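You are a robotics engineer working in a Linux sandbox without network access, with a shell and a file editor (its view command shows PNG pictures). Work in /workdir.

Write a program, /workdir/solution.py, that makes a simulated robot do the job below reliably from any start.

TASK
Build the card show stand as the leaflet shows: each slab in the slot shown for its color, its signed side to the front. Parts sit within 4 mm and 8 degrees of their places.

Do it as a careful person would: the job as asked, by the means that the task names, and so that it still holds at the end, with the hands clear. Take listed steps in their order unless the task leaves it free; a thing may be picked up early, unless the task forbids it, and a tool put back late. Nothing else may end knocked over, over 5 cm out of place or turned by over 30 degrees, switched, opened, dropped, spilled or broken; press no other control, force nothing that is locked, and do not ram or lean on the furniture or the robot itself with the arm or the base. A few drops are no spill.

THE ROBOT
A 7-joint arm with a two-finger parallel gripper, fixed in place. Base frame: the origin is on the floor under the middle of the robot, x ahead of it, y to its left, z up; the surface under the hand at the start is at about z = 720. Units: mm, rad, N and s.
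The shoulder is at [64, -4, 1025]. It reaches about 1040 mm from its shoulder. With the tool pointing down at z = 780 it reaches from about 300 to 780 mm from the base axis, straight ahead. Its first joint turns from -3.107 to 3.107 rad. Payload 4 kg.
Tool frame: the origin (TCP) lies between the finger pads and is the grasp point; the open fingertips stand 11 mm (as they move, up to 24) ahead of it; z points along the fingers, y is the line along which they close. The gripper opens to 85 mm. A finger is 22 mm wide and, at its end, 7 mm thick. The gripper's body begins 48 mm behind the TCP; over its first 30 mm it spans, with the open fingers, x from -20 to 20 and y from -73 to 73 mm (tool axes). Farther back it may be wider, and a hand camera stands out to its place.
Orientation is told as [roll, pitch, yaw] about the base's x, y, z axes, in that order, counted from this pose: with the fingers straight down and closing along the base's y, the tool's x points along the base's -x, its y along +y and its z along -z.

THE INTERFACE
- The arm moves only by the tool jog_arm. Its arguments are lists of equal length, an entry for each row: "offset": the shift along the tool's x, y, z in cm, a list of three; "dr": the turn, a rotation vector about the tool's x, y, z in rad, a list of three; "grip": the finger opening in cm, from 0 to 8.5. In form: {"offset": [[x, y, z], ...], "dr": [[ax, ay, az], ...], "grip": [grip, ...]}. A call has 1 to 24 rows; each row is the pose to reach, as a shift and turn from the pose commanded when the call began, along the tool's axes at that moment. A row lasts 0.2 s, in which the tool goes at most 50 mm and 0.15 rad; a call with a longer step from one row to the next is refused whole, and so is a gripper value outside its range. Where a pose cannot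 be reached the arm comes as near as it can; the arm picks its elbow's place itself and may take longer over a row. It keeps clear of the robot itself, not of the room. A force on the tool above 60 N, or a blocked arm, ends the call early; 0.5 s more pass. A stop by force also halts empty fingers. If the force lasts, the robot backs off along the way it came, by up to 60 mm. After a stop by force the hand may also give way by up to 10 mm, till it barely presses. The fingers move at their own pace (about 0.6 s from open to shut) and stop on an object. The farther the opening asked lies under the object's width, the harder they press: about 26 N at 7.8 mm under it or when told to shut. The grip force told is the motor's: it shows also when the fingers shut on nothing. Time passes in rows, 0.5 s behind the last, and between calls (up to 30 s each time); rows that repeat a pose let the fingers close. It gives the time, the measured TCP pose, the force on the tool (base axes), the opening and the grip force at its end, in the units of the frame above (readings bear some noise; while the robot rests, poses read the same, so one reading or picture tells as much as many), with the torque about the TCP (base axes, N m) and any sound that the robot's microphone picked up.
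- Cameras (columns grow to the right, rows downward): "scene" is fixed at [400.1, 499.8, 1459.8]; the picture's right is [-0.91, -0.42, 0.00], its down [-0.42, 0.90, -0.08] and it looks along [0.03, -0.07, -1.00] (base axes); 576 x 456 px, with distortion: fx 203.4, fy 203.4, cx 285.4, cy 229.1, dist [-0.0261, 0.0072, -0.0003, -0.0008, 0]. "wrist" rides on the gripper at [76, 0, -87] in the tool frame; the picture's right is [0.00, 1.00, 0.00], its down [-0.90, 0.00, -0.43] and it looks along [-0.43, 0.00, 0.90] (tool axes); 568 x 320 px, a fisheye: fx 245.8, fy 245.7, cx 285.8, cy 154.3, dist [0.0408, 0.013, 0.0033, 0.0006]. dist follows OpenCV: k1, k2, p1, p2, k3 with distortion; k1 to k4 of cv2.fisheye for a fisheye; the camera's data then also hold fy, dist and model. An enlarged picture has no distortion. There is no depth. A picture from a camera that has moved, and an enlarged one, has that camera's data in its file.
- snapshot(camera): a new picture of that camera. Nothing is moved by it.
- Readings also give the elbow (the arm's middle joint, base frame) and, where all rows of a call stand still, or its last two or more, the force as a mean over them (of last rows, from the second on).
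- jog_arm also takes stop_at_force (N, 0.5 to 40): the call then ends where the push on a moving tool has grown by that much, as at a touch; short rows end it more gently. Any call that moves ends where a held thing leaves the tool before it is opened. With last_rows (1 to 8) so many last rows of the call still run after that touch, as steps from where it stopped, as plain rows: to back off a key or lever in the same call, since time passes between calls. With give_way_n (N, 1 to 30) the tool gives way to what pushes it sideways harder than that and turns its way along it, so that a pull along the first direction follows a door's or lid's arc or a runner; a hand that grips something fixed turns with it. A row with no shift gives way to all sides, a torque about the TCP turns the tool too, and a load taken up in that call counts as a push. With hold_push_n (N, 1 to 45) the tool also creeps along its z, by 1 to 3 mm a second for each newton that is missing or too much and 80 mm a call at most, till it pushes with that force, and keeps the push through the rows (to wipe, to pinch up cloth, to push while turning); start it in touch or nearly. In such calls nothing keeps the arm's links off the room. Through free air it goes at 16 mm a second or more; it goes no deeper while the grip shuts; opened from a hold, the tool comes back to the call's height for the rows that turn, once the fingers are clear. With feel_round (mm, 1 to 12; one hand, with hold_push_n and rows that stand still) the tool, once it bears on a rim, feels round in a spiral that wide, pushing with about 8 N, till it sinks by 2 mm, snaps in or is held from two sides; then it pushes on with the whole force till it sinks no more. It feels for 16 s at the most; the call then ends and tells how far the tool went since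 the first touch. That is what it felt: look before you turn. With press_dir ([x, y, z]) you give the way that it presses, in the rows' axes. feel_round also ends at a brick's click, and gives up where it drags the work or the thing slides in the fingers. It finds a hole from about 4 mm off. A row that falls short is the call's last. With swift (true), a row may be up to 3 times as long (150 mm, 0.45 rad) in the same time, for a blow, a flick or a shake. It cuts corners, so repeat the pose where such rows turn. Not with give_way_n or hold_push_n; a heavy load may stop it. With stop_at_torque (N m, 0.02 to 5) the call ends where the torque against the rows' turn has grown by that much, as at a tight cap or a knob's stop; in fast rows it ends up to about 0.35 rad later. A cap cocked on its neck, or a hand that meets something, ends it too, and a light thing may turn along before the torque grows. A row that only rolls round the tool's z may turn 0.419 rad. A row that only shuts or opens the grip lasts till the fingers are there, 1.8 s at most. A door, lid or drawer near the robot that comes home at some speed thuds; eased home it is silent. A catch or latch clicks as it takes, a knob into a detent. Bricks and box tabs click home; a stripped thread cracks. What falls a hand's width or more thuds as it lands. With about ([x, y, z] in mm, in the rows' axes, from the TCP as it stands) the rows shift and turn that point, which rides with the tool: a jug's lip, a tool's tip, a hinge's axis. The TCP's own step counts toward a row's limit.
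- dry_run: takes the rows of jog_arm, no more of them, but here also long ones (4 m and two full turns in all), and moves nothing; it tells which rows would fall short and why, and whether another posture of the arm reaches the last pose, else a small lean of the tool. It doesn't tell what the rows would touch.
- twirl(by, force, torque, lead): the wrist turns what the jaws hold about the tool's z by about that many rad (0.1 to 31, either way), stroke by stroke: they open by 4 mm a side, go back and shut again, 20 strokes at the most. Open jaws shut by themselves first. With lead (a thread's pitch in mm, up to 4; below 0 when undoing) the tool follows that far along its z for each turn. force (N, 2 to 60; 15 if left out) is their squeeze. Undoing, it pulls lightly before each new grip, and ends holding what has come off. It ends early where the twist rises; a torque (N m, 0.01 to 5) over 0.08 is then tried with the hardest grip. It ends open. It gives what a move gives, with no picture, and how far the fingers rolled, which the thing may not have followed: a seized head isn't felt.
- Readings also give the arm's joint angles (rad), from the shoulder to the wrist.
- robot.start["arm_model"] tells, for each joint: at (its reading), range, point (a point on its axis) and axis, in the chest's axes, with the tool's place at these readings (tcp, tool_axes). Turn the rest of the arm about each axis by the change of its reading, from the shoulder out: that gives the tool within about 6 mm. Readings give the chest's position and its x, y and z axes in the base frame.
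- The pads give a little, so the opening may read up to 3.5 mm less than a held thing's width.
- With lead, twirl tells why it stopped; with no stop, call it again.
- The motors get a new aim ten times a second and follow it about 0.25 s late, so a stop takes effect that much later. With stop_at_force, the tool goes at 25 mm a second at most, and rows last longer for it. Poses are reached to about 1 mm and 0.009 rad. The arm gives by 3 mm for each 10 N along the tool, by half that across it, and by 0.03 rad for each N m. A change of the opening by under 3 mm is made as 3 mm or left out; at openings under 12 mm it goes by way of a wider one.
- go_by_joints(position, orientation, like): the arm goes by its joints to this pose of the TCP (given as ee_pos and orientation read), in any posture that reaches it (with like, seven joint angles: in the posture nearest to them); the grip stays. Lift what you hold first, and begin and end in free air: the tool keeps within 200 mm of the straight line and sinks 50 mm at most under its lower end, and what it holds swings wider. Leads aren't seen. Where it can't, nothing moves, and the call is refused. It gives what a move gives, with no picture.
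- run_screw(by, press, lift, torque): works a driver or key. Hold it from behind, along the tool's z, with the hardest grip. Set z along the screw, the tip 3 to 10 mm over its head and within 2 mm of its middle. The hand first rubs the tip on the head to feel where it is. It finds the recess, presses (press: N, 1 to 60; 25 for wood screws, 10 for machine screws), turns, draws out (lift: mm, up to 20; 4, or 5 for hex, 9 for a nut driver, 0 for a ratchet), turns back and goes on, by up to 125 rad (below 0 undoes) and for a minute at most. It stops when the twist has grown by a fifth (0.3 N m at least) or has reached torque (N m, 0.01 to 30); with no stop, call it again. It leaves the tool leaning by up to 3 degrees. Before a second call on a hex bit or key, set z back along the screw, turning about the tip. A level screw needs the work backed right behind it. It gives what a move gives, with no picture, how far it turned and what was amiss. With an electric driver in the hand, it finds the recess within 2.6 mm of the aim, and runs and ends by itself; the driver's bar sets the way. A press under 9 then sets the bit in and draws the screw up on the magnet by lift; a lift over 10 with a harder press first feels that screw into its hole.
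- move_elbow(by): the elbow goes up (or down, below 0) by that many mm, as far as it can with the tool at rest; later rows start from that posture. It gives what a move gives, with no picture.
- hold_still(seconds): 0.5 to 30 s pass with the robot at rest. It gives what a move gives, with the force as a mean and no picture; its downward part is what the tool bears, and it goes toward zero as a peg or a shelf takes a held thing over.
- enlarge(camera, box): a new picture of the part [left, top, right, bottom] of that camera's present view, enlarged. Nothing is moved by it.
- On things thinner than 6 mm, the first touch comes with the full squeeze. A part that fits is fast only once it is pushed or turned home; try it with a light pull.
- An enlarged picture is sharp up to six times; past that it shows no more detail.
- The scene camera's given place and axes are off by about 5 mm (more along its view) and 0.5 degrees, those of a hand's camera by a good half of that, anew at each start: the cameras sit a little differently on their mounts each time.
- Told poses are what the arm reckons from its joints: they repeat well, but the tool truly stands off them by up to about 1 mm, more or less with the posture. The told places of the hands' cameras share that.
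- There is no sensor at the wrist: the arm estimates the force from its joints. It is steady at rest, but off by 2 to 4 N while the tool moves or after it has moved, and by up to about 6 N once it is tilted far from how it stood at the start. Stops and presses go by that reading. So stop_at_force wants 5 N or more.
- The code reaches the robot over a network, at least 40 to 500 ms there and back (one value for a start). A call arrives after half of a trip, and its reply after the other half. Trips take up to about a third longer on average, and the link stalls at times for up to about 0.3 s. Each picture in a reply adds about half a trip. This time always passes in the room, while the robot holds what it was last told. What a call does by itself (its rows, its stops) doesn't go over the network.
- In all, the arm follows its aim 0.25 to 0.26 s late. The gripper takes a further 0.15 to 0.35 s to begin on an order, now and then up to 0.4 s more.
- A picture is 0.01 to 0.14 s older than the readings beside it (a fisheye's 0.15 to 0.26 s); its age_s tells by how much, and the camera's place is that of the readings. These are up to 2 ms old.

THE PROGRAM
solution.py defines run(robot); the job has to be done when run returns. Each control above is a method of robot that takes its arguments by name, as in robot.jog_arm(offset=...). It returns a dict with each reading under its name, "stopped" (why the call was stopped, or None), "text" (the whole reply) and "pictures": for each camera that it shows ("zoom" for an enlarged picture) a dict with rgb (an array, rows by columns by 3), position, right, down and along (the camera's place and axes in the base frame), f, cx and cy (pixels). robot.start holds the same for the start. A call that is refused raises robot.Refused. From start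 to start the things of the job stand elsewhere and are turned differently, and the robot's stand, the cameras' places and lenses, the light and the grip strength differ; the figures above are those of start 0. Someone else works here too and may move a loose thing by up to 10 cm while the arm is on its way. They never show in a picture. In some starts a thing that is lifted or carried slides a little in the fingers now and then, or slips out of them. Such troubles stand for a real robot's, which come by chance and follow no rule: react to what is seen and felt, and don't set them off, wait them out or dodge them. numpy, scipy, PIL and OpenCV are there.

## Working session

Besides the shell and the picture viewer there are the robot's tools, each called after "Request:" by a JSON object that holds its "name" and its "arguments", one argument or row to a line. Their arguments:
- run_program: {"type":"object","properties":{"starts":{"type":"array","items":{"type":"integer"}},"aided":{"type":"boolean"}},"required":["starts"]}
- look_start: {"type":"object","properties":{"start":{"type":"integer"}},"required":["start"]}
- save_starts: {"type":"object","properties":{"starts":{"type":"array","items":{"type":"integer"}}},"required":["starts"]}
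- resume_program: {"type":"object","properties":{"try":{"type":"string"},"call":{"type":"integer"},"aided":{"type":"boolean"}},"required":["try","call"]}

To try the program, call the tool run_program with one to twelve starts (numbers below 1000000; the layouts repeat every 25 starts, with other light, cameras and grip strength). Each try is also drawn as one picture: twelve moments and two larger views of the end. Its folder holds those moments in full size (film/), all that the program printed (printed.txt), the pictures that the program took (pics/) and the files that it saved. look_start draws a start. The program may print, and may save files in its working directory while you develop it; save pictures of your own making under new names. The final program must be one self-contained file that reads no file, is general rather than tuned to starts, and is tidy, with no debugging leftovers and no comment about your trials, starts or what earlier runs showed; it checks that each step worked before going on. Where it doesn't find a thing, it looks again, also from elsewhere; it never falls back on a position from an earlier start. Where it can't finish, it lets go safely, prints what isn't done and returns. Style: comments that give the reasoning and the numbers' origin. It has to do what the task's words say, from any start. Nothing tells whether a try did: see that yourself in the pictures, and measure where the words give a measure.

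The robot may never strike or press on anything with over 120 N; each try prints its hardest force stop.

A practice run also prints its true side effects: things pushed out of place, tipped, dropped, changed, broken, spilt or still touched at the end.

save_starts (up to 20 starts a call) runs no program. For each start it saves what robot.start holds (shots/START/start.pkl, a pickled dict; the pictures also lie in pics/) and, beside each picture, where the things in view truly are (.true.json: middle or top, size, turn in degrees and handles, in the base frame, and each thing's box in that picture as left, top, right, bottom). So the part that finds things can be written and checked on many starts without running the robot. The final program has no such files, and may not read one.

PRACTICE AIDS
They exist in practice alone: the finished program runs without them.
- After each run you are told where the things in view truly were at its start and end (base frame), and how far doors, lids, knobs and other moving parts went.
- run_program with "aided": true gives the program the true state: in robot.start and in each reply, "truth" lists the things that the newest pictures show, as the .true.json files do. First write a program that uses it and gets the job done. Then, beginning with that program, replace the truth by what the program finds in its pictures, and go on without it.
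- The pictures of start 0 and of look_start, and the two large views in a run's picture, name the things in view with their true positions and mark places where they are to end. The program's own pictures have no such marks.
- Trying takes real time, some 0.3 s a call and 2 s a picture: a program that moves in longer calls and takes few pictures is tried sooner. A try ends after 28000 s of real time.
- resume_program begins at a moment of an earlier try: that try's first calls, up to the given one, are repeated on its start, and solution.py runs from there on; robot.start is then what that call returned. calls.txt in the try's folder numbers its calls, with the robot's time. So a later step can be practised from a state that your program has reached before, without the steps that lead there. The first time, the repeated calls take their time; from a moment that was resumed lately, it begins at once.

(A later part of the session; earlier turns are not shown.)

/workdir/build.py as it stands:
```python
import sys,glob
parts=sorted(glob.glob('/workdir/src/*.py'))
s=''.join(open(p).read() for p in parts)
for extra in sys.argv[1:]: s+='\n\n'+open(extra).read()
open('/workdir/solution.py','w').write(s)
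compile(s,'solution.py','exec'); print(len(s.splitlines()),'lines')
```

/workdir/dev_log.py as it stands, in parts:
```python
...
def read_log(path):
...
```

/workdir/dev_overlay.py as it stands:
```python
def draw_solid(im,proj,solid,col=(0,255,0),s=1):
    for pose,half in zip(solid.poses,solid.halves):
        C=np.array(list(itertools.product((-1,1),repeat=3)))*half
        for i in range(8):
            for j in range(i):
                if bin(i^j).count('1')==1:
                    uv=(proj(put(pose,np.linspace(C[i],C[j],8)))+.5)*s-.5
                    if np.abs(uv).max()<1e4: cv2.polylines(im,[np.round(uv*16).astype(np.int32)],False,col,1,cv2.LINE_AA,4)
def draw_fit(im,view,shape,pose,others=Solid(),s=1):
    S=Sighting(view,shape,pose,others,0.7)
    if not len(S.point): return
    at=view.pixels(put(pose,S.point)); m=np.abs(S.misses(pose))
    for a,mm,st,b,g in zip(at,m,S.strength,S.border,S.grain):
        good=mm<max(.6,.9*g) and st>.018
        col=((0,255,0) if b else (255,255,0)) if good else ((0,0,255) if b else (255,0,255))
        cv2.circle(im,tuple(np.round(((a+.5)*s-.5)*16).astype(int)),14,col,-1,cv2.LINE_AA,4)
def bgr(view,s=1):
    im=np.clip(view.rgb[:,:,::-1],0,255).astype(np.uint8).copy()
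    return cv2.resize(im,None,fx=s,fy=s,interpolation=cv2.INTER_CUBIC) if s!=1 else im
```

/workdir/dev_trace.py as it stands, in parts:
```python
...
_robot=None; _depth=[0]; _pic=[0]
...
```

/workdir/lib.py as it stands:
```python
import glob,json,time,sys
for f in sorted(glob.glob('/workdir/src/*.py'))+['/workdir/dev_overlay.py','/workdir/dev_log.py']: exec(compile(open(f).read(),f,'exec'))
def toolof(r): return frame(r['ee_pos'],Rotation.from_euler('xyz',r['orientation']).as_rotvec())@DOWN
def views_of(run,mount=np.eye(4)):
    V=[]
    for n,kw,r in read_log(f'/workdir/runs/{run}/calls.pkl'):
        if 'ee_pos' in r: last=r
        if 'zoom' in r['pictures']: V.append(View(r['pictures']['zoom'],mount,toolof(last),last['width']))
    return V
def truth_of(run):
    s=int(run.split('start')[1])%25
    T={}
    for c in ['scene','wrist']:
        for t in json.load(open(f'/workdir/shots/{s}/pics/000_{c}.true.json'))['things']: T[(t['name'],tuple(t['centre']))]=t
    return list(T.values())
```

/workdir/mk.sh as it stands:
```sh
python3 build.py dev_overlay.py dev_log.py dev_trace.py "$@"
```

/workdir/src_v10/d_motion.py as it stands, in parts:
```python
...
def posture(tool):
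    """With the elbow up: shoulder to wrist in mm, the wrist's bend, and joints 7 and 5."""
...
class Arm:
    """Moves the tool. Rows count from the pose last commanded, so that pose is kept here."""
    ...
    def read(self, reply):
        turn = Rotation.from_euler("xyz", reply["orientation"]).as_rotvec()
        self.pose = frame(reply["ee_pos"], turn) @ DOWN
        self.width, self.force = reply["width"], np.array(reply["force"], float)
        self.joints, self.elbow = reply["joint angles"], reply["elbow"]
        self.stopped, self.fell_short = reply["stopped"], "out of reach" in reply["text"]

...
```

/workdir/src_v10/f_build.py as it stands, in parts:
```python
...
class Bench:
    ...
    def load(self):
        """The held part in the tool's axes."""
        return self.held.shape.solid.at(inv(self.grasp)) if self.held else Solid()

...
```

Request:
{"name": "run_program", "arguments": {
  "starts": [24,301,304,305,307,308,311,313,317,319,320,321]
}}

```text
start 24: the program ran to its end; ended at 1010 s after 606 calls; force stops 0; side effects: none; picture: runs/043_start24/film.png
truly, at the start (base frame, mm): display base middle [501.0, 333.0, 732.0], turned -155.0 degrees; short post middle [344.0, 600.0, 766.0], turned -46.0 degrees; short post middle [302.0, 643.0, 766.0], turned -46.0 degrees; slotted rail middle [227.0, 529.0, 751.0], turned -46.0 degrees; tall post middle [385.0, 556.0, 799.0], turned -46.0 degrees; tall post middle [261.0, 686.0, 799.0], turned -46.0 degrees; slotted rail middle [276.0, 576.0, 751.0], turned -46.0 degrees; autograph slab middle [745.0, 59.0, 794.0], turned -35.0 degrees; autograph slab middle [696.0, 172.0, 794.0], turned 145.0 degrees; autograph slab middle [708.0, 6.0, 794.0], turned 145.0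 degrees; autograph slab middle [782.0, 112.0, 794.0], turned -35.0 degrees; autograph slab middle [622.0, 65.0, 794.0], turned -35.0 degrees; autograph slab middle [659.0, 118.0, 794.0], turned -35.0 degrees; sorting block middle [702.0, 89.0, 734.0], turned -35.0 degrees; foam block middle [275.0, 576.0, 730.0], turned -46.0 degrees
truly, at the end (base frame, mm): display base middle [501.0, 333.0, 732.0], turned -155.0 degrees; short post middle [594.0, 378.0, 770.0], turned 117.0 degrees; short post middle [408.0, 289.0, 770.0], turned -154.0 degrees; slotted rail middle [526.0, 281.0, 870.0], turned 25.0 degrees; tall post middle [619.0, 325.0, 803.0], turned 115.0 degrees; tall post middle [433.0, 237.0, 803.0], turned 115.0 degrees; slotted rail middle [501.0, 333.0, 805.0], turned 25.0 degrees; autograph slab middle [516.0, 404.0, 797.0], turned -155.0 degrees; autograph slab middle [437.0, 367.0, 797.0], turned -155.0 degrees; autograph slab middle [541.0, 352.0, 869.0], turned -155.0 degrees; autograph slab middle [462.0, 314.0, 869.0], turned -155.0 degrees; autograph slab middle [566.0, 300.0, 934.0], turned -155.0 degrees; autograph slab middle [487.0, 262.0, 934.0], turned -155.0 degrees
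Trying again: the part slipped out of the fingers.
Trying again: the part slipped out of the fingers.
The stand is built.

start 301: the program ran to its end; ended at 1007 s after 516 calls; force stops 0; side effects: none; picture: runs/043_start301/film.png
truly, at the start (base frame, mm): display base middle [390.0, 351.0, 732.0], turned 118.0 degrees; short post middle [199.0, 616.0, 766.0], turned -44.0 degrees; short post middle [155.0, 657.0, 766.0], turned -44.0 degrees; slotted rail middle [85.0, 540.0, 751.0], turned -44.0 degrees; tall post middle [242.0, 574.0, 799.0], turned -44.0 degrees; tall post middle [112.0, 699.0, 799.0], turned -44.0 degrees; slotted rail middle [132.0, 590.0, 751.0], turned -44.0 degrees; autograph slab middle [591.0, 55.0, 794.0], turned -43.0 degrees; autograph slab middle [559.0, 173.0, 794.0], turned 137.0 degrees; autograph slab middle [546.0, 7.0, 794.0], turned 137.0 degrees; autograph slab middle [635.0, 102.0, 794.0], turned -43.0 degrees; autograph slab middle [471.0, 78.0, 794.0], turned -43.0 degrees; autograph slab middle [515.0, 126.0, 794.0], turned -43.0 degrees; sorting block middle [553.0, 90.0, 734.0], turned -43.0 degrees; card show stand leaflet middle [697.0, 515.0, 853.0], turned -42.0 degrees
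truly, at the end (base frame, mm): display base middle [390.0, 351.0, 732.0], turned 118.0 degrees; short post middle [340.0, 442.0, 770.0], turned 119.0 degrees; slotted rail middle [338.0, 323.0, 870.0], turned -62.0 degrees; tall post middle [388.0, 233.0, 803.0], turned 28.0 degrees; tall post middle [289.0, 414.0, 803.0], turned 29.0 degrees; slotted rail middle [390.0, 352.0, 805.0], turned 118.0 degrees; autograph slab middle [462.0, 340.0, 797.0], turned 119.0 degrees; autograph slab middle [419.0, 418.0, 797.0], turned 118.0 degrees; autograph slab middle [410.0, 312.0, 869.0], turned 118.0 degrees; autograph slab middle [369.0, 390.0, 869.0], turned 118.0 degrees; autograph slab middle [359.0, 285.0, 934.0], turned 118.0 degrees; autograph slab middle [318.0, 363.0, 934.0], turned 118.0 degrees
The stand is built.

start 304: the program ran to its end; ended at 771 s after 455 calls; force stops 0; side effects: none; picture: runs/043_start304/film.png
truly, at the start (base frame, mm): display base middle [515.0, 371.0, 732.0], turned 78.0 degrees; short post middle [347.0, 655.0, 766.0], turned -40.0 degrees; short post middle [301.0, 693.0, 766.0], turned -40.0 degrees; slotted rail middle [239.0, 572.0, 751.0], turned -40.0 degrees; tall post middle [393.0, 616.0, 799.0], turned -40.0 degrees; tall post middle [255.0, 731.0, 799.0], turned -40.0 degrees; slotted rail middle [282.0, 624.0, 751.0], turned -40.0 degrees; autograph slab middle [779.0, 87.0, 794.0], turned -41.0 degrees; autograph slab middle [743.0, 205.0, 794.0], turned 139.0 degrees; autograph slab middle [736.0, 38.0, 794.0], turned 139.0 degrees; autograph slab middle [821.0, 136.0, 794.0], turned -41.0 degrees; autograph slab middle [658.0, 107.0, 794.0], turned -41.0 degrees; autograph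 slab middle [700.0, 156.0, 794.0], turned -41.0 degrees; foam block middle [282.0, 623.0, 730.0], turned -40.0 degrees
truly, at the end (base frame, mm): display base middle [515.0, 371.0, 732.0], turned 78.0 degrees; short post middle [494.0, 270.0, 770.0], turned -12.0 degrees; short post middle [537.0, 472.0, 770.0], turned 78.0 degrees; slotted rail middle [459.0, 383.0, 870.0], turned -102.0 degrees; tall post middle [437.0, 282.0, 803.0], turned -12.0 degrees; tall post middle [480.0, 484.0, 803.0], turned -12.0 degrees; slotted rail middle [515.0, 370.0, 805.0], turned -102.0 degrees; autograph slab middle [562.0, 315.0, 797.0], turned 78.0 degrees; autograph slab middle [581.0, 402.0, 797.0], turned 78.0 degrees; autograph slab middle [506.0, 327.0, 869.0], turned 78.0 degrees; autograph slab middle [524.0, 414.0, 869.0], turned 78.0 degrees; autograph slab middle [450.0, 339.0, 934.0], turned 78.0 degrees; autograph slab middle [468.0, 425.0, 934.0], turned 78.0 degrees
The stand is built.

start 305: the program ran to its end; ended at 846 s after 502 calls; force stops 0; side effects: none; picture: runs/043_start305/film.png
truly, at the start (base frame, mm): display base middle [455.0, 338.0, 732.0], turned 163.0 degrees; short post middle [279.0, 594.0, 766.0], turned -43.0 degrees; short post middle [236.0, 635.0, 766.0], turned -43.0 degrees; slotted rail middle [167.0, 517.0, 751.0], turned -43.0 degrees; tall post middle [323.0, 553.0, 799.0], turned -43.0 degrees; tall post middle [192.0, 676.0, 799.0], turned -43.0 degrees; slotted rail middle [213.0, 567.0, 751.0], turned -43.0 degrees; autograph slab middle [687.0, 45.0, 794.0], turned -42.0 degrees; autograph slab middle [653.0, 163.0, 794.0], turned 138.0 degrees; autograph slab middle [644.0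, -4.0, 794.0], turned 138.0 degrees; autograph slab middle [731.0, 93.0, 794.0], turned -42.0 degrees; autograph slab middle [566.0, 66.0, 794.0], turned -42.0 degrees; autograph slab middle [610.0, 114.0, 794.0], turned -42.0 degrees; sorting block middle [648.0, 80.0, 734.0], turned -42.0 degrees
truly, at the end (base frame, mm): display base middle [455.0, 338.0, 732.0], turned 163.0 degrees; short post middle [554.0, 308.0, 770.0], turned 73.0 degrees; short post middle [357.0, 369.0, 770.0], turned 163.0 degrees; slotted rail middle [438.0, 283.0, 870.0], turned -17.0 degrees; tall post middle [537.0, 253.0, 803.0], turned 73.0 degrees; tall post middle [340.0, 313.0, 803.0], turned 73.0 degrees; slotted rail middle [455.0, 339.0, 805.0], turned -17.0 degrees; autograph slab middle [514.0, 381.0, 797.0], turned 163.0 degrees; autograph slab middle [431.0, 406.0, 797.0], turned 163.0 degrees; autograph slab middle [497.0, 325.0, 869.0], turned 163.0 degrees; autograph slab middle [414.0, 351.0, 869.0], turned 163.0 degrees; autograph slab middle [481.0, 270.0, 934.0], turned 163.0 degrees; autograph slab middle [397.0, 296.0, 934.0], turned 163.0 degrees
The stand is built.

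start 307: the program ran to its end; ended at 734 s after 461 calls; force stops 0; side effects: none; picture: runs/043_start307/film.png
truly, at the start (base frame, mm): display base middle [556.0, 391.0, 732.0], turned -34.0 degrees; short post middle [362.0, 630.0, 766.0], turned -40.0 degrees; short post middle [316.0, 669.0, 766.0], turned -40.0 degrees; slotted rail middle [253.0, 548.0, 751.0], turned -40.0 degrees; tall post middle [407.0, 591.0, 799.0], turned -40.0 degrees; tall post middle [270.0, 707.0, 799.0], turned -40.0 degrees; slotted rail middle [297.0, 600.0, 751.0], turned -40.0 degrees; autograph slab middle [745.0, 119.0, 794.0], turned -39.0 degrees; autograph slab middle [704.0, 235.0, 794.0], turned 141.0 degrees; autograph slab middle [704.0, 69.0, 794.0], turned 141.0 degrees; autograph slab middle [785.0, 170.0, 794.0], turned -39.0 degrees; autograph slab middle [623.0, 134.0, 794.0], turned -39.0 degrees; autograph slab middle [664.0, 184.0, 794.0], turned -39.0 degrees; sorting block middle [704.0, 152.0, 734.0], turned -39.0 degrees; foam block middle [296.0, 599.0, 730.0], turned -40.0 degrees
truly, at the end (base frame, mm): display base middle [556.0, 391.0, 732.0], turned -34.0 degrees; short post middle [470.0, 448.0, 770.0], turned -34.0 degrees; short post middle [642.0, 333.0, 770.0], turned -124.0 degrees; slotted rail middle [588.0, 439.0, 870.0], turned 146.0 degrees; tall post middle [503.0, 496.0, 803.0], turned -34.0 degrees; tall post middle [674.0, 381.0, 803.0], turned -34.0 degrees; slotted rail middle [556.0, 391.0, 805.0], turned -34.0 degrees; autograph slab middle [487.0, 368.0, 797.0], turned -34.0 degrees; autograph slab middle [560.0, 319.0, 797.0], turned -34.0 degrees; autograph slab middle [520.0, 416.0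, 869.0], turned -34.0 degrees; autograph slab middle [593.0, 367.0, 869.0], turned -34.0 degrees; autograph slab middle [552.0, 464.0, 934.0], turned -34.0 degrees; autograph slab middle [624.0, 415.0, 934.0], turned -34.0 degrees
The stand is built.

start 308: the program ran to its end; ended at 734 s after 465 calls; force stops 0; side effects: none; picture: runs/043_start308/film.png
truly, at the start (base frame, mm): display base middle [445.0, 320.0, 732.0], turned -147.0 degrees; short post middle [274.0, 600.0, 766.0], turned -49.0 degrees; short post middle [235.0, 646.0, 766.0], turned -49.0 degrees; slotted rail middle [153.0, 536.0, 751.0], turned -49.0 degrees; tall post middle [313.0, 555.0, 799.0], turned -49.0 degrees; tall post middle [196.0, 691.0, 799.0], turned -49.0 degrees; slotted rail middle [205.0, 581.0, 751.0], turned -49.0 degrees; autograph slab middle [677.0, 37.0, 794.0], turned -42.0 degrees; autograph slab middle [642.0, 154.0, 794.0], turned 138.0 degrees; autograph slab middle [633.0, -12.0, 794.0], turned 138.0 degrees; autograph slab middle [720.0, 85.0, 794.0], turned -42.0 degrees; autograph slab middle [556.0, 57.0, 794.0], turned -42.0 degrees; autograph slab middle [599.0, 105.0, 794.0], turned -42.0 degrees; foam block middle [204.0, 580.0, 730.0], turned -49.0 degrees
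truly, at the end (base frame, mm): display base middle [445.0, 320.0, 732.0], turned -147.0 degrees; short post middle [531.0, 377.0, 770.0], turned 124.0 degrees; short post middle [359.0, 264.0, 770.0], turned -146.0 degrees; slotted rail middle [478.0, 272.0, 870.0], turned 34.0 degrees; tall post middle [563.0, 329.0, 803.0], turned 123.0 degrees; tall post middle [392.0, 215.0, 803.0], turned 124.0 degrees; slotted rail middle [445.0, 320.0, 805.0], turned -146.0 degrees; autograph slab middle [451.0, 393.0, 797.0], turned -147.0 degrees; autograph slab middle [377.0, 344.0, 797.0], turned -147.0 degrees; autograph slab middle [482.0, 344.0, 869.0], turned -146.0 degrees; autograph slab middle [409.0, 296.0, 869.0], turned -146.0 degrees; autograph slab middle [515.0, 296.0, 934.0], turned -146.0 degrees; autograph slab middle [442.0, 247.0, 934.0], turned -146.0 degrees
The stand is built.

start 311: the program ran to its end; ended at 873 s after 522 calls; force stops 0; side effects: none; picture: runs/043_start311/film.png
truly, at the start (base frame, mm): display base middle [424.0, 350.0, 732.0], turned -99.0 degrees; short post middle [280.0, 588.0, 766.0], turned -48.0 degrees; short post middle [240.0, 633.0, 766.0], turned -48.0 degrees; slotted rail middle [161.0, 522.0, 751.0], turned -48.0 degrees; tall post middle [320.0, 544.0, 799.0], turned -48.0 degrees; tall post middle [200.0, 678.0, 799.0], turned -48.0 degrees; slotted rail middle [212.0, 567.0, 751.0], turned -48.0 degrees; autograph slab middle [624.0, 52.0, 794.0], turned -46.0 degrees; autograph slab middle [598.0, 172.0, 794.0], turned 134.0 degrees; autograph slab middle [577.0, 7.0, 794.0], turned 134.0 degrees; autograph slab middle [671.0, 97.0, 794.0], turned -46.0 degrees; autograph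 slab middle [505.0, 82.0, 794.0], turned -46.0 degrees; autograph slab middle [552.0, 127.0, 794.0], turned -46.0 degrees; sorting block middle [588.0, 90.0, 734.0], turned -46.0 degrees
truly, at the end (base frame, mm): display base middle [424.0, 350.0, 732.0], turned -99.0 degrees; short post middle [408.0, 248.0, 770.0], turned -99.0 degrees; short post middle [440.0, 452.0, 770.0], turned 171.0 degrees; slotted rail middle [481.0, 341.0, 870.0], turned 81.0 degrees; tall post middle [496.0, 443.0, 803.0], turned 171.0 degrees; tall post middle [465.0, 239.0, 803.0], turned 171.0 degrees; slotted rail middle [424.0, 350.0, 805.0], turned 81.0 degrees; autograph slab middle [374.0, 402.0, 797.0], turned -99.0 degrees; autograph slab middle [360.0, 315.0, 797.0], turned -99.0 degrees; autograph slab middle [431.0, 394.0, 869.0], turned -99.0 degrees; autograph slab middle [417.0, 307.0, 869.0], turned -99.0 degrees; autograph slab middle [488.0, 384.0, 934.0], turned -99.0 degrees; autograph slab middle [475.0, 298.0, 934.0], turned -99.0 degrees
The stand is built.

start 313: the program ran to its end; ended at 759 s after 492 calls; force stops 0; side effects: none; picture: runs/043_start313/film.png
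truly, at the start (base frame, mm): display base middle [521.0, 355.0, 732.0], turned 43.0 degrees; short post middle [307.0, 638.0, 766.0], turned -47.0 degrees; short post middle [266.0, 682.0, 766.0], turned -47.0 degrees; slotted rail middle [189.0, 570.0, 751.0], turned -47.0 degrees; tall post middle [348.0, 594.0, 799.0], turned -47.0 degrees; tall post middle [225.0, 726.0, 799.0], turned -47.0 degrees; slotted rail middle [239.0, 616.0, 751.0], turned -47.0 degrees; autograph slab middle [702.0, 119.0, 794.0], turned -26.0 degrees; autograph slab middle [637.0, 224.0, 794.0], turned 154.0 degrees; autograph slab middle [673.0, 61.0, 794.0], turned 154.0 degrees; autograph slab middle [731.0, 178.0, 794.0], turned -26.0 degrees; autograph slab middle [580.0, 107.0, 794.0], turned -26.0 degrees; autograph slab middle [609.0, 166.0, 794.0], turned -26.0 degrees; sorting block middle [655.0, 142.0, 734.0], turned -26.0 degrees
truly, at the end (base frame, mm): display base middle [521.0, 355.0, 732.0], turned 43.0 degrees; short post middle [446.0, 285.0, 770.0], turned -47.0 degrees; short post middle [596.0, 425.0, 770.0], turned 43.0 degrees; slotted rail middle [482.0, 398.0, 870.0], turned 43.0 degrees; tall post middle [406.0, 328.0, 803.0], turned -47.0 degrees; tall post middle [557.0, 468.0, 803.0], turned -47.0 degrees; slotted rail middle [521.0, 355.0, 805.0], turned 43.0 degrees; autograph slab middle [528.0, 283.0, 797.0], turned 43.0 degrees; autograph slab middle [593.0, 343.0, 797.0], turned 43.0 degrees; autograph slab middle [489.0, 326.0, 869.0], turned 43.0 degrees; autograph slab middle [553.0, 385.0, 869.0], turned 43.0 degrees; autograph slab middle [449.0, 368.0, 934.0], turned 43.0 degrees; autograph slab middle [514.0, 427.0, 934.0], turned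 43.0 degrees
The stand is built.

start 317: the program ran to its end; ended at 981 s after 548 calls; force stops 0; side effects: none; picture: runs/043_start317/film.png
truly, at the start (base frame, mm): display base middle [557.0, 363.0, 732.0], turned -174.0 degrees; short post middle [390.0, 612.0, 766.0], turned -35.0 degrees; short post middle [340.0, 646.0, 766.0], turned -35.0 degrees; slotted rail middle [289.0, 519.0, 751.0], turned -35.0 degrees; tall post middle [439.0, 578.0, 799.0], turned -35.0 degrees; tall post middle [291.0, 680.0, 799.0], turned -35.0 degrees; slotted rail middle [328.0, 575.0, 751.0], turned -35.0 degrees; autograph slab middle [787.0, 103.0, 794.0], turned -43.0 degrees; autograph slab middle [756.0, 221.0, 794.0], turned 137.0 degrees; autograph slab middle [742.0, 55.0, 794.0], turned 137.0 degrees; autograph slab middle [831.0, 150.0, 794.0], turned -43.0 degrees; autograph slab middle [666.0, 127.0, 794.0], turned -43.0 degrees; autograph slab middle [711.0, 174.0, 794.0], turned -43.0 degrees; foam block middle [328.0, 575.0, 730.0], turned -35.0 degrees
truly, at the end (base frame, mm): display base middle [557.0, 363.0, 732.0], turned -174.0 degrees; short post middle [660.0, 373.0, 770.0], turned 96.0 degrees; short post middle [455.0, 353.0, 770.0], turned 96.0 degrees; slotted rail middle [563.0, 306.0, 870.0], turned 6.0 degrees; tall post middle [666.0, 315.0, 803.0], turned -84.0 degrees; tall post middle [460.0, 296.0, 803.0], turned 96.0 degrees; slotted rail middle [557.0, 363.0, 805.0], turned -174.0 degrees; autograph slab middle [596.0, 425.0, 797.0], turned -174.0 degrees; autograph slab middle [508.0, 416.0, 797.0], turned -174.0 degrees; autograph slab middle [601.0, 367.0, 869.0], turned -174.0 degrees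; autograph slab middle [513.0, 358.0, 869.0], turned -174.0 degrees; autograph slab middle [607.0, 310.0, 934.0], turned -175.0 degrees; autograph slab middle [519.0, 301.0, 934.0], turned -174.0 degrees
The stand is built.

start 319: the program ran to its end; ended at 779 s after 460 calls; force stops 0; side effects: none; picture: runs/043_start319/film.png
truly, at the start (base frame, mm): display base middle [562.0, 376.0, 732.0], turned -67.0 degrees; short post middle [384.0, 639.0, 766.0], turned -46.0 degrees; short post middle [343.0, 682.0, 766.0], turned -46.0 degrees; slotted rail middle [267.0, 569.0, 751.0], turned -46.0 degrees; tall post middle [426.0, 595.0, 799.0], turned -46.0 degrees; tall post middle [302.0, 726.0, 799.0], turned -46.0 degrees; slotted rail middle [317.0, 616.0, 751.0], turned -46.0 degrees; autograph slab middle [756.0, 70.0, 794.0], turned -57.0 degrees; autograph slab middle [754.0, 192.0, 794.0], turned 123.0 degrees; autograph slab middle [701.0, 35.0, 794.0], turned 123.0 degrees; autograph slab middle [810.0, 105.0, 794.0], turned -57.0 degrees; autograph slab middle [645.0, 122.0, 794.0], turned -57.0 degrees; autograph slab middle [700.0, 157.0, 794.0], turned -57.0 degrees; foam block middle [316.0, 615.0, 730.0], turned -46.0 degrees
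truly, at the end (base frame, mm): display base middle [562.0, 376.0, 732.0], turned -67.0 degrees; short post middle [521.0, 471.0, 770.0], turned -157.0 degrees; short post middle [602.0, 281.0, 770.0], turned -67.0 degrees; slotted rail middle [615.0, 399.0, 870.0], turned 113.0 degrees; tall post middle [574.0, 494.0, 803.0], turned -67.0 degrees; tall post middle [656.0, 305.0, 803.0], turned -157.0 degrees; slotted rail middle [562.0, 376.0, 805.0], turned -67.0 degrees; autograph slab middle [491.0, 395.0, 797.0], turned -67.0 degrees; autograph slab middle [526.0, 314.0, 797.0], turned -67.0 degrees; autograph slab middle [545.0, 417.0, 869.0], turned -67.0 degrees; autograph slab middle [580.0, 335.0, 869.0], turned -67.0 degrees; autograph slab middle [598.0, 440.0, 934.0], turned -67.0 degrees; autograph slab middle [633.0, 358.0, 934.0], turned -67.0 degrees
The stand is built.

start 320: the program ran to its end; ended at 759 s after 458 calls; force stops 0; side effects: none; picture: runs/043_start320/film.png
truly, at the start (base frame, mm): display base middle [504.0, 430.0, 732.0], turned -134.0 degrees; short post middle [309.0, 685.0, 766.0], turned -46.0 degrees; short post middle [267.0, 729.0, 766.0], turned -46.0 degrees; slotted rail middle [192.0, 615.0, 751.0], turned -46.0 degrees; tall post middle [350.0, 642.0, 799.0], turned -46.0 degrees; tall post middle [226.0, 772.0, 799.0], turned -46.0 degrees; slotted rail middle [241.0, 662.0, 751.0], turned -46.0 degrees; autograph slab middle [687.0, 133.0, 794.0], turned -57.0 degrees; autograph slab middle [685.0, 256.0, 794.0], turned 123.0 degrees; autograph slab middle [633.0, 98.0, 794.0], turned 123.0 degrees; autograph slab middle [742.0, 168.0, 794.0], turned -57.0 degrees; autograph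 slab middle [576.0, 185.0, 794.0], turned -57.0 degrees; autograph slab middle [631.0, 221.0, 794.0], turned -57.0 degrees; foam block middle [240.0, 661.0, 730.0], turned -46.0 degrees
truly, at the end (base frame, mm): display base middle [504.0, 430.0, 732.0], turned -134.0 degrees; short post middle [575.0, 504.0, 770.0], turned 136.0 degrees; short post middle [432.0, 356.0, 770.0], turned -134.0 degrees; slotted rail middle [545.0, 389.0, 870.0], turned 46.0 degrees; tall post middle [617.0, 463.0, 803.0], turned -44.0 degrees; tall post middle [473.0, 315.0, 803.0], turned 136.0 degrees; slotted rail middle [504.0, 429.0, 805.0], turned -134.0 degrees; autograph slab middle [493.0, 501.0, 797.0], turned -134.0 degrees; autograph slab middle [432.0, 439.0, 797.0], turned -134.0 degrees; autograph slab middle [535.0, 460.0, 869.0], turned -134.0 degrees; autograph slab middle [473.0, 397.0, 869.0], turned -134.0 degrees; autograph slab middle [576.0, 420.0, 934.0], turned -134.0 degrees; autograph slab middle [515.0, 358.0, 934.0], turned -134.0 degrees
The stand is built.

start 321: the program ran to its end; ended at 174 s after 84 calls; force stops 0; side effects: none; picture: runs/043_start321/film.png
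truly, at the start (base frame, mm): display base middle [525.0, 357.0, 732.0], turned 161.0 degrees; short post middle [349.0, 612.0, 766.0], turned -45.0 degrees; short post middle [307.0, 655.0, 766.0], turned -45.0 degrees; slotted rail middle [234.0, 540.0, 751.0], turned -45.0 degrees; tall post middle [391.0, 570.0, 799.0], turned -45.0 degrees; tall post middle [264.0, 697.0, 799.0], turned -45.0 degrees; slotted rail middle [282.0, 588.0, 751.0], turned -45.0 degrees; autograph slab middle [763.0, 15.0, 794.0], turned -61.0 degrees; autograph slab middle [769.0, 137.0, 794.0], turned 119.0 degrees; autograph slab middle [707.0, -17.0, 794.0], turned 119.0 degrees; autograph slab middle [820.0, 46.0, 794.0], turned -61.0 degrees; autograph slab middle [656.0, 73.0, 794.0], turned -61.0 degrees; autograph slab middle [712.0, 105.0, 794.0], turned -61.0 degrees; sorting block middle [738.0, 60.0, 734.0], turned -61.0 degrees
truly, at the end (base frame, mm): display base middle [525.0, 357.0, 732.0], turned 161.0 degrees; short post middle [349.0, 612.0, 766.0], turned -45.0 degrees; short post middle [307.0, 655.0, 766.0], turned -45.0 degrees; slotted rail middle [234.0, 540.0, 751.0], turned -45.0 degrees; tall post middle [391.0, 570.0, 799.0], turned -45.0 degrees; tall post middle [264.0, 697.0, 799.0], turned -45.0 degrees; slotted rail middle [282.0, 588.0, 751.0], turned -45.0 degrees; autograph slab middle [763.0, 15.0, 794.0], turned -61.0 degrees; autograph slab middle [769.0, 137.0, 794.0], turned 119.0 degrees; autograph slab middle [707.0, -17.0, 794.0], turned 119.0 degrees; autograph slab middle [820.0, 46.0, 794.0], turned -61.0 degrees; autograph slab middle [656.0, 73.0, 794.0], turned -61.0 degrees; autograph slab middle [712.0, 105.0, 794.0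], turned -61.0 degrees
Trying again: a move was cut short (out of reach).
Trying again: go_by_joints was refused (it found no way there; nothing moved).
Trying again: no clear path.
Trying again: no clear path.
Trying again: no clear path.
Trying again: no clear path.
Trying again: no clear path.
Trying again: no clear path.
Trying again: no clear path.
Trying again: no clear path.
Trying again: no clear path.
Trying again: no clear path.
Trying again: no clear path.
Trying again: no clear path.
Trying again: no clear path.
Trying again: no clear path.
Trying again: no smooth path.
Trying again: no smooth path.
Trying again: no smooth path.
Trying again: no smooth path.
Trying again: no smooth path.
Trying again: no smooth path.
Trying again: no smooth path.
Trying again: no smooth path.
Trying again: no smooth path.
Trying again: no smooth path.
Trying again: no smooth path.
Trying again: no smooth path.
Trying again: no smooth path.
Trying again: no smooth path.
Not done: left tall post, right tall post, top rail, left short post, right short post, middle rail, orange slab, purple slab, green slab, blue slab, red slab, yellow slab
```

```bash
cd /workdir; cut -c1-330 runs/043_start321/calls.txt | head -64; ls runs/043_start321/pics
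```

```text
1 0.2 s dry_run
2 5.0 s jog_arm
3 9.5 s jog_arm
4 9.8 s enlarge
5 10.2 s dry_run
6 12.6 s jog_arm
7 12.8 s enlarge
8 13.2 s dry_run
9 15.6 s jog_arm
10 15.8 s enlarge
11 16.1 s dry_run
12 18.5 s jog_arm
13 18.8 s enlarge
14 19.2 s dry_run
15 21.6 s jog_arm
16 21.8 s enlarge
17 22.2 s dry_run
18 24.6 s jog_arm
19 24.8 s enlarge
20 26.8 s dry_run
21 30.8 s jog_arm
22 32.8 s jog_arm
23 33.0 s enlarge
24 33.5 s dry_run
25 36.8 s jog_arm
26 38.8 s move_elbow
27 39.0 s enlarge
28 39.5 s dry_run
29 42.9 s jog_arm
30 43.1 s enlarge
31 43.6 s dry_run
32 46.4 s jog_arm
33 49.9 s jog_arm
34 51.6 s hold_still
35 54.2 s jog_arm
36 56.0 s jog_arm
37 59.1 s go_by_joints
38 61.0 s go_by_joints
39 63.0 s hold_still
40 65.7 s jog_arm
41 67.5 s hold_still
42 70.0 s jog_arm
43 71.8 s hold_still
44 74.3 s jog_arm
45 76.0 s hold_still
46 78.5 s jog_arm
47 80.3 s hold_still
48 82.8 s jog_arm
49 84.6 s hold_still
50 87.1 s jog_arm
51 88.8 s hold_still
52 91.5 s jog_arm
53 93.2 s hold_still
54 95.9 s jog_arm
55 97.7 s hold_still
56 100.2 s jog_arm
57 102.0 s hold_still
58 104.4 s jog_arm
59 106.2 s hold_still
60 108.7 s jog_arm
61 110.4 s hold_still
62 113.0 s jog_arm
63 114.7 s hold_still
64 117.2 s jog_arm
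000_scene.json
000_scene.png
000_wrist.json
000_wrist.png
005_zoom.json
005_zoom.png
008_zoom.json
008_zoom.png
012_zoom.json
012_zoom.png
015_zoom.json
015_zoom.png
019_zoom.json
019_zoom.png
022_zoom.json
022_zoom.png
028_zoom.json
028_zoom.png
033_zoom.json
033_zoom.png
036_zoom.json
036_zoom.png
```

View /workdir/runs/043_start321/film.png

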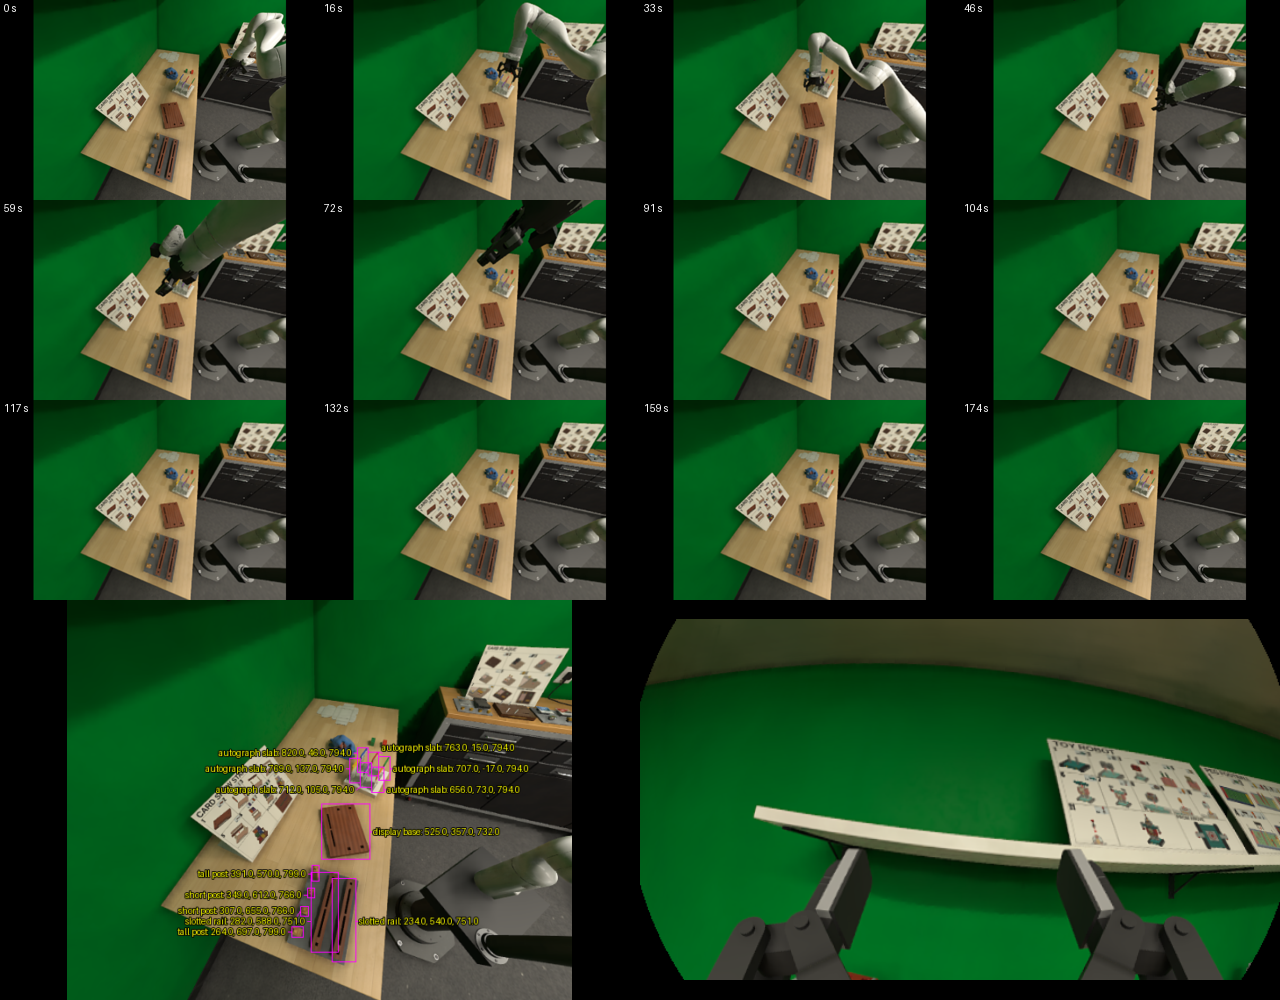

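```bash
cd /workdir && cat > dev_short.py <<'E'
_call0=Arm.call
def _call(self,control,**a):
    if _robot.n>NMAX or self.__dict__.get('_stop'): raise SystemExit
    try: r=_call0(self,control,**a)
    except Trouble as e:
        print(_robot.n,control,'REFUSED',np.round(a.get('position',[])),np.round(a.get('orientation',[]),2),np.round(a.get('like',[]),2),e); raise
    if control in('jog_arm','go_by_joints','move_elbow') and _robot.n>18: print(_robot.n,control,np.round(r['ee_pos']),np.round(r['joint angles'],2),np.round(r['elbow']),r['stopped'],'SHORT' if 'out of reach' in r['text'] else '',np.round(a.get('like',[]),2))
    if control=='dry_run' and _robot.n>18: print(_robot.n,r['text'][:150])
    return r
Arm.call=_call
NMAX=42
_run1=run
def run(robot):
    try: _run1(robot)
    except SystemExit: pass
E
tail -25 dev_trace.py; cat dev_log.py; sh mk.sh dev_short.py
```

```text
    elif _time.process_time()-t>4 or not upright(part.pose): _say('  plan',part.name,'open %.0f'%g.opening,g.approach,g.shifts,'down %.2f'%-(part.pose@g.grasp)[2,2],'cpu %.0f'%(_time.process_time()-t))
    return g
_follow=Arm.follow
def follow(self,poses,rest=2,**o):
    ok=_follow(self,poses,rest,**o)
    if not ok: _say('  cut short',(self.stopped or '')[:60],'F',self.force,'w',self.width,_rel(poses[-1],self.pose),[l for l in _robot.last['text'].split('\n') if 'reach' in l or 'ound' in l])
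    return ok
Arm.follow=follow
_run=run
def run(robot):
    global _robot
    _robot=Logged(robot); t=_time.time()
    try: _run(_robot)
    except Exception: _say(traceback.format_exc(),loud=True)
    _say('done, real %.0f s, cpu %.0f s'%(_time.time()-t,_time.process_time()),loud=True)

_re=Arm.raise_elbow
def raise_elbow(self):
    e,p=self.elbow,self.pose; _re(self)
    if e!=self.elbow and _robot.n<90: _say('  elbow',e[2],self.elbow[2],'%.0f'%elbow_for(self.aim)[0][2],_rel(p,self.pose),_rel(self.aim,self.pose),self.stopped)
Arm.raise_elbow=raise_elbow
_ut=Arm.untwist
def untwist(self,tip):
    j=np.array(self.joints); _ut(self,tip); _say('  untwist',j,'->',np.array(self.joints),self.stopped,loud=True)
Arm.untwist=untwist
import pickle, time as _time
np.set_printoptions(precision=2,suppress=True,linewidth=160)
class Logged:
    """dev: records all calls"""
    def __init__(s,robot):
        s.r=robot; s.start=robot.start; s.Refused=robot.Refused; s.f=open('calls.pkl','wb'); s.n=0; s.truth=robot.start.get('truth'); s.last=dict(robot.start); s.last.setdefault('time',0); s.put('start',{},robot.start)
    def put(s,name,kw,rep):
        rep=dict(rep); pics={}
        for k,p in rep.get('pictures',{}).items():
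            p=dict(p); p['rgb']=cv2.imencode('.png',p['rgb'])[1].tobytes(); pics[k]=p
        rep['pictures']=pics
        pickle.dump((name,kw,rep),s.f); s.f.flush()
    def __getattr__(s,name):
        def call(**kw):
            if s.n>3000: raise RuntimeError('dev cap')
            rep=getattr(s.r,name)(**kw); s.n+=1; s.put(name,kw,rep); s.lastreply=rep
            if rep.get('truth'): s.truth=rep['truth']
            if 'ee_pos' in rep: s.last=rep
            return rep
        return call
def read_log(path):
    out=[]
    with open(path,'rb') as f:
        while True:
            try: name,kw,rep=pickle.load(f)
            except EOFError: return out
            for p in rep['pictures'].values(): p['rgb']=cv2.imdecode(np.frombuffer(p['rgb'],np.uint8),1)
            out.append((name,kw,rep))
2728 lines
```

Request:
{"name": "run_program", "arguments": {
  "starts": [321],
  "aided": true
}}

```text
start 321: the program ran to its end; ended at 73 s after 47 calls; force stops 0; side effects: none; picture: runs/044_start321/film.png
truly, at the start (base frame, mm): display base middle [525.0, 357.0, 732.0], turned 161.0 degrees; short post middle [349.0, 612.0, 766.0], turned -45.0 degrees; short post middle [307.0, 655.0, 766.0], turned -45.0 degrees; slotted rail middle [234.0, 540.0, 751.0], turned -45.0 degrees; tall post middle [391.0, 570.0, 799.0], turned -45.0 degrees; tall post middle [264.0, 697.0, 799.0], turned -45.0 degrees; slotted rail middle [282.0, 588.0, 751.0], turned -45.0 degrees; autograph slab middle [763.0, 15.0, 794.0], turned -61.0 degrees; autograph slab middle [769.0, 137.0, 794.0], turned 119.0 degrees; autograph slab middle [707.0, -17.0, 794.0], turned 119.0 degrees; autograph slab middle [820.0, 46.0, 794.0], turned -61.0 degrees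; autograph slab middle [656.0, 73.0, 794.0], turned -61.0 degrees; autograph slab middle [712.0, 105.0, 794.0], turned -61.0 degrees; sorting block middle [738.0, 60.0, 734.0], turned -61.0 degrees
truly, at the end (base frame, mm): display base middle [525.0, 357.0, 732.0], turned 161.0 degrees; short post middle [349.0, 612.0, 766.0], turned -45.0 degrees; short post middle [307.0, 655.0, 766.0], turned -45.0 degrees; slotted rail middle [234.0, 540.0, 751.0], turned -45.0 degrees; tall post middle [391.0, 570.0, 799.0], turned -45.0 degrees; tall post middle [264.0, 697.0, 799.0], turned -45.0 degrees; slotted rail middle [282.0, 588.0, 751.0], turned -45.0 degrees; autograph slab middle [763.0, 15.0, 794.0], turned -61.0 degrees; autograph slab middle [769.0, 137.0, 794.0], turned 119.0 degrees; autograph slab middle [707.0, -17.0, 794.0], turned 119.0 degrees; autograph slab middle [820.0, 46.0, 794.0], turned -61.0 degrees; autograph slab middle [656.0, 73.0, 794.0], turned -61.0 degrees; autograph slab middle [712.0, 105.0, 794.0], turned -61.0 degrees
2  1.24 -0.82  1.5   1.76] [ 231.  237. 1328.] None  []
26 move_elbow [538. 288. 988.] [-2.45 -0.63 -2.58  1.25 -0.53  1.34  1.58] [ 242.  174. 1362.] None  []
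28 every row is in reach
29 jog_arm [564. 378. 994.] [-2.45 -1.08 -2.42  0.29 -0.64  1.98  0.1 ] [ 336.  251. 1221.] None  []
31 every row is in reach
32 jog_arm [415. 279. 992.] [-1.45 -0.28 -1.86  2.06 -0.64  0.55  0.58] [  31.  120. 1427.] None SHORT []
33 jog_arm [565. 378. 994.] [-2.45 -1.08 -2.43  0.27 -0.63  1.99  0.09] [ 338.  250. 1218.] None  []
   51 #33 TROUBLE in calibrate a move was cut short (out of reach) bwa:1.00 w 85.3 F [-2.1, -0.8, 1.1] 
Trying again: a move was cut short (out of reach).
35 jog_arm [ 564.  378. 1034.] [-2.46 -1.03 -2.42  0.26 -0.64  2.    0.08] [ 330.  242. 1239.] None  []
36 jog_arm [ 563.  377. 1092.] [-2.45 -0.94 -2.4   0.26 -0.66  2.    0.08] [ 313.  230. 1271.] None  []
36 go_by_joints REFUSED [ 378.  457. 1412.] [-0.1   1.06 -2.59] [-0.93 -0.47 -1.2   1.13 -0.66  1.07  0.08] go_by_joints was refused (it found no way there; nothing moved)
37 go_by_joints [ 451.  508. 1235.] [-1.69 -0.7  -1.78  0.69 -0.68  1.54  0.09] [  80.  277. 1342.] None  [-1.69 -0.7  -1.8   0.69 -0.66  1.54  0.08]
37 go_by_joints REFUSED [ 378.  457. 1412.] [-0.1   1.06 -2.59] [-0.93 -0.47 -1.2   1.13 -0.66  1.07  0.08] go_by_joints was refused (it found no way there; nothing moved)
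37 go_by_joints REFUSED [ 399.  504. 1335.] [ 0.16  0.83 -2.38] [-1.31 -0.59 -1.49  0.91 -0.67  1.31  0.08] go_by_joints was refused (it found no way there; nothing moved)
38 go_by_joints [ 422.  513. 1286.] [-1.51 -0.64 -1.65  0.79 -0.66  1.43  0.08] [  31.  256. 1358.] None  [-1.5  -0.64 -1.64  0.8  -0.67  1.42  0.09]
38 go_by_joints REFUSED [ 399.  504. 1335.] [ 0.16  0.83 -2.38] [-1.31 -0.59 -1.49  0.91 -0.67  1.31  0.08] go_by_joints was refused (it found no way there; nothing moved)
   62 #38 TROUBLE in survey go_by_joints was refused (it found no way there; nothing moved) bwa:1.00 w 85.3 F [1.2, -2.2, 0.2] 
Trying again: go_by_joints was refused (it found no way there; nothing moved).
40 jog_arm [ 423.  512. 1326.] [-1.65 -0.63 -1.69  0.55 -0.71  1.59  0.03] [  68.  254. 1360.] None  []
   67 #40 TROUBLE in survey no clear path bwa:1.00 w 85.3 F [-1.2, -1.3, 0.5] 
Trying again: no clear path.
42 jog_arm [ 423.  512. 1366.] [-1.71 -0.61 -1.71  0.43 -0.74  1.62  0.  ] [  82.  244. 1367.] None  []
   71 #42 TROUBLE in survey no clear path bwa:1.00 w 85.3 F [-1.0, -0.6, 0.3] 
Trying again: no clear path.
```

```bash
cd /workdir && python3 - <<'E'
exec(open('lib.py').read())
L=read_log('runs/044_start321/calls.pkl')
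for n,(name,kw,r) in enumerate(L[:39]):
    if 'ee_pos' in r: print(n,name,np.round(r['ee_pos']),np.array(r['joint angles']),np.round(r['elbow']),np.array(posture(toolof(r))))
print(L[32][2]['text'])
m=L[0][2]['arm_model']; print(m['range'])
# starting joints over all shots and logged runs
import re
S={}
for f in glob.glob('shots/*/start.pkl'):
    S[int(f.split('/')[1])]=pickle.load(open(f,'rb'))['joint angles']
for s in sorted(S): print(s,np.array(S[s]))
E
```

```text
0 start [ 475.  -46. 1048.] [-2.44 -0.74 -1.49  1.51 -0.74  1.67 -2.25] [ 274.  194. 1331.] [533.97   1.34  -3.03  -0.  ]
2 jog_arm [ 551.  -53. 1085.] [-2.89 -0.57 -2.24  1.13 -0.53  1.68 -0.1 ] [ 279.   72. 1377.] [618.63   1.55  -0.47  -0.11]
3 jog_arm [ 620.  -57. 1085.] [-3.06 -0.77 -2.17  0.79 -0.81  1.89  2.08] [ 356.   40. 1322.] [676.59   1.7    1.76  -0.2 ]
6 jog_arm [ 613.  106. 1084.] [-2.77 -0.76 -2.21  0.8  -0.78  1.87  2.04] [ 328.  121. 1326.] [675.24   1.69   1.72  -0.2 ]
9 jog_arm [ 565.  260. 1084.] [-2.51 -0.77 -2.26  0.77 -0.76  1.87  1.99] [ 289.  187. 1325.] [679.57   1.71   1.7   -0.2 ]
12 jog_arm [ 478.  398. 1084.] [-2.24 -0.78 -2.27  0.72 -0.77  1.88  1.95] [ 235.  245. 1319.] [685.81   1.72   1.67  -0.2 ]
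15 jog_arm [ 360.  508. 1083.] [-2.01 -0.81 -2.33  0.64 -0.76  1.9   1.9 ] [ 176.  286. 1312.] [696.04   1.76   1.65  -0.2 ]
18 jog_arm [ 216.  584. 1083.] [-1.79 -0.85 -2.4   0.54 -0.76  1.92  1.83] [ 113.  314. 1300.] [707.58   1.81   1.62  -0.21]
21 jog_arm [ 592.  331. 1084.] [-2.55 -0.9  -2.35  0.42 -0.81  1.93  2.44] [ 326.  198. 1284.] [717.64   1.83   2.26  -0.17]
22 jog_arm [593. 331. 988.] [-2.56 -1.04 -2.4   0.43 -0.76  1.92  2.47] [ 355.  215. 1235.] [716.68   1.82   2.28  -0.15]
25 jog_arm [537. 288. 988.] [-2.25 -0.76 -2.12  1.24 -0.82  1.5   1.76] [ 231.  237. 1328.] [597.16   1.24   1.31  -0.2 ]
26 move_elbow [538. 288. 988.] [-2.45 -0.63 -2.58  1.25 -0.53  1.34  1.58] [ 242.  174. 1362.] [597.33   1.24   1.31  -0.2 ]
29 jog_arm [564. 378. 994.] [-2.45 -1.08 -2.42  0.29 -0.64  1.98  0.1 ] [ 336.  251. 1221.] [726.52   1.92  -0.05  -0.01]
32 jog_arm [415. 279. 992.] [-1.45 -0.28 -1.86  2.06 -0.64  0.55  0.58] [  31.  120. 1427.] [381.07   0.44  -0.21   0.12]
33 jog_arm [565. 378. 994.] [-2.45 -1.08 -2.43  0.27 -0.63  1.99  0.09] [ 338.  250. 1218.] [727.81   1.94  -0.05  -0.01]
34 hold_still [565. 378. 994.] [-2.45 -1.08 -2.43  0.27 -0.63  1.99  0.09] [ 338.  250. 1219.] [728.08   1.94  -0.05  -0.01]
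35 jog_arm [ 564.  378. 1034.] [-2.46 -1.03 -2.42  0.26 -0.64  2.    0.08] [ 330.  242. 1239.] [728.41   1.95  -0.06  -0.01]
36 jog_arm [ 563.  377. 1092.] [-2.45 -0.94 -2.4   0.26 -0.66  2.    0.08] [ 313.  230. 1271.] [728.4    1.94  -0.05  -0.01]
37 go_by_joints [ 451.  508. 1235.] [-1.69 -0.7  -1.78  0.69 -0.68  1.54  0.09] [  80.  277. 1342.] [689.63   1.46  -0.34   0.36]
38 go_by_joints [ 422.  513. 1286.] [-1.51 -0.64 -1.65  0.79 -0.67  1.43  0.08] [  31.  256. 1358.] [676.28   1.36  -0.43   0.44]
time: 47.5
ee_pos: [415.2, 278.6, 992.3]
orientation: [-0.003, 0.517, -2.553]
force: [-0.7, -0.8, 0.1]
torque: [0.03, 0.03, 0.26]
width: 85.3
grasp_force: 0.0
joint angles: [-1.447, -0.283, -1.857, 2.061, -0.642, 0.553, 0.576]
elbow: [31.1, 120.0, 1427.1]
out of reach, approached as far as the arm can: row 8 (row 8: the arm would meet the robot's body; short by 9.0 mm and 0.035 rad)
joints allow a turn about the tool's z of: [0.0, -2.967]
chest position: [-0.1, -0.0, 1024.8]
chest axes: [[1.0, 0.0, 0.0], [0.0, 1.0, 0.0], [0.0, 0.0, 1.0]]
[[-3.05433, 3.05433], [-2.19911, 2.19911], [-3.05433, 3.05433], [0.03491, 2.53073], [-3.05433, 3.05433], [-2.04204, 2.04204], [-3.05433, 3.05433]]
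0 [ 0.75  0.23 -0.11  1.6   0.03  1.31  2.27]
1 [ 0.43  0.53  0.78  1.46 -0.37  1.31 -2.77]
2 [ 0.85  0.38 -0.11  1.58  0.04  1.19  2.17]
3 [ 0.33  0.51  0.77  1.41 -0.35  1.37 -2.69]
4 [ 0.74  0.28 -0.06  1.6   0.02  1.26  2.34]
5 [ 0.34  0.5  -0.35  1.38  0.17  1.3   2.44]
6 [ 0.41  0.48 -0.28  1.33  0.13  1.35  2.45]
7 [-0.03  0.57 -0.69  1.43  0.37  1.28  2.45]
8 [ 1.21  0.35 -0.08  1.56  0.03  1.24  1.85]
9 [ 1.38  0.38 -0.    1.61  0.    1.15  1.76]
10 [ 1.13  0.4  -0.01  1.58  0.    1.17  2.  ]
11 [ 1.48  0.38 -0.06  1.51  0.02  1.25  1.6 ]
12 [ 0.07  0.28 -0.59  1.49  0.16  1.42  2.47]
13 [-0.04  0.29 -0.59  1.54  0.16  1.36  2.57]
14 [ 1.37  0.36 -0.09  1.5   0.03  1.28  1.68]
15 [ 1.32  0.33 -0.02  1.49  0.01  1.32  1.8 ]
16 [ 0.33  0.38 -0.35  1.33  0.13  1.46  2.47]
17 [ 1.14  0.47 -0.    1.45  0.    1.22  2.  ]
18 [-0.04  0.34 -0.68  1.63  0.22  1.26  2.46]
19 [-0.12  0.52 -0.76  1.37  0.35  1.39  2.51]
20 [ 1.52  0.35 -0.01  1.42  0.    1.37  1.61]
21 [ 2.16 -0.78  1.38  1.58  0.77  1.7   2.41]
22 [-0.24  0.43 -0.81  1.75  0.34  1.12  2.46]
23 [ 1.15  0.4  -0.    1.6   0.    1.15  1.99]
```

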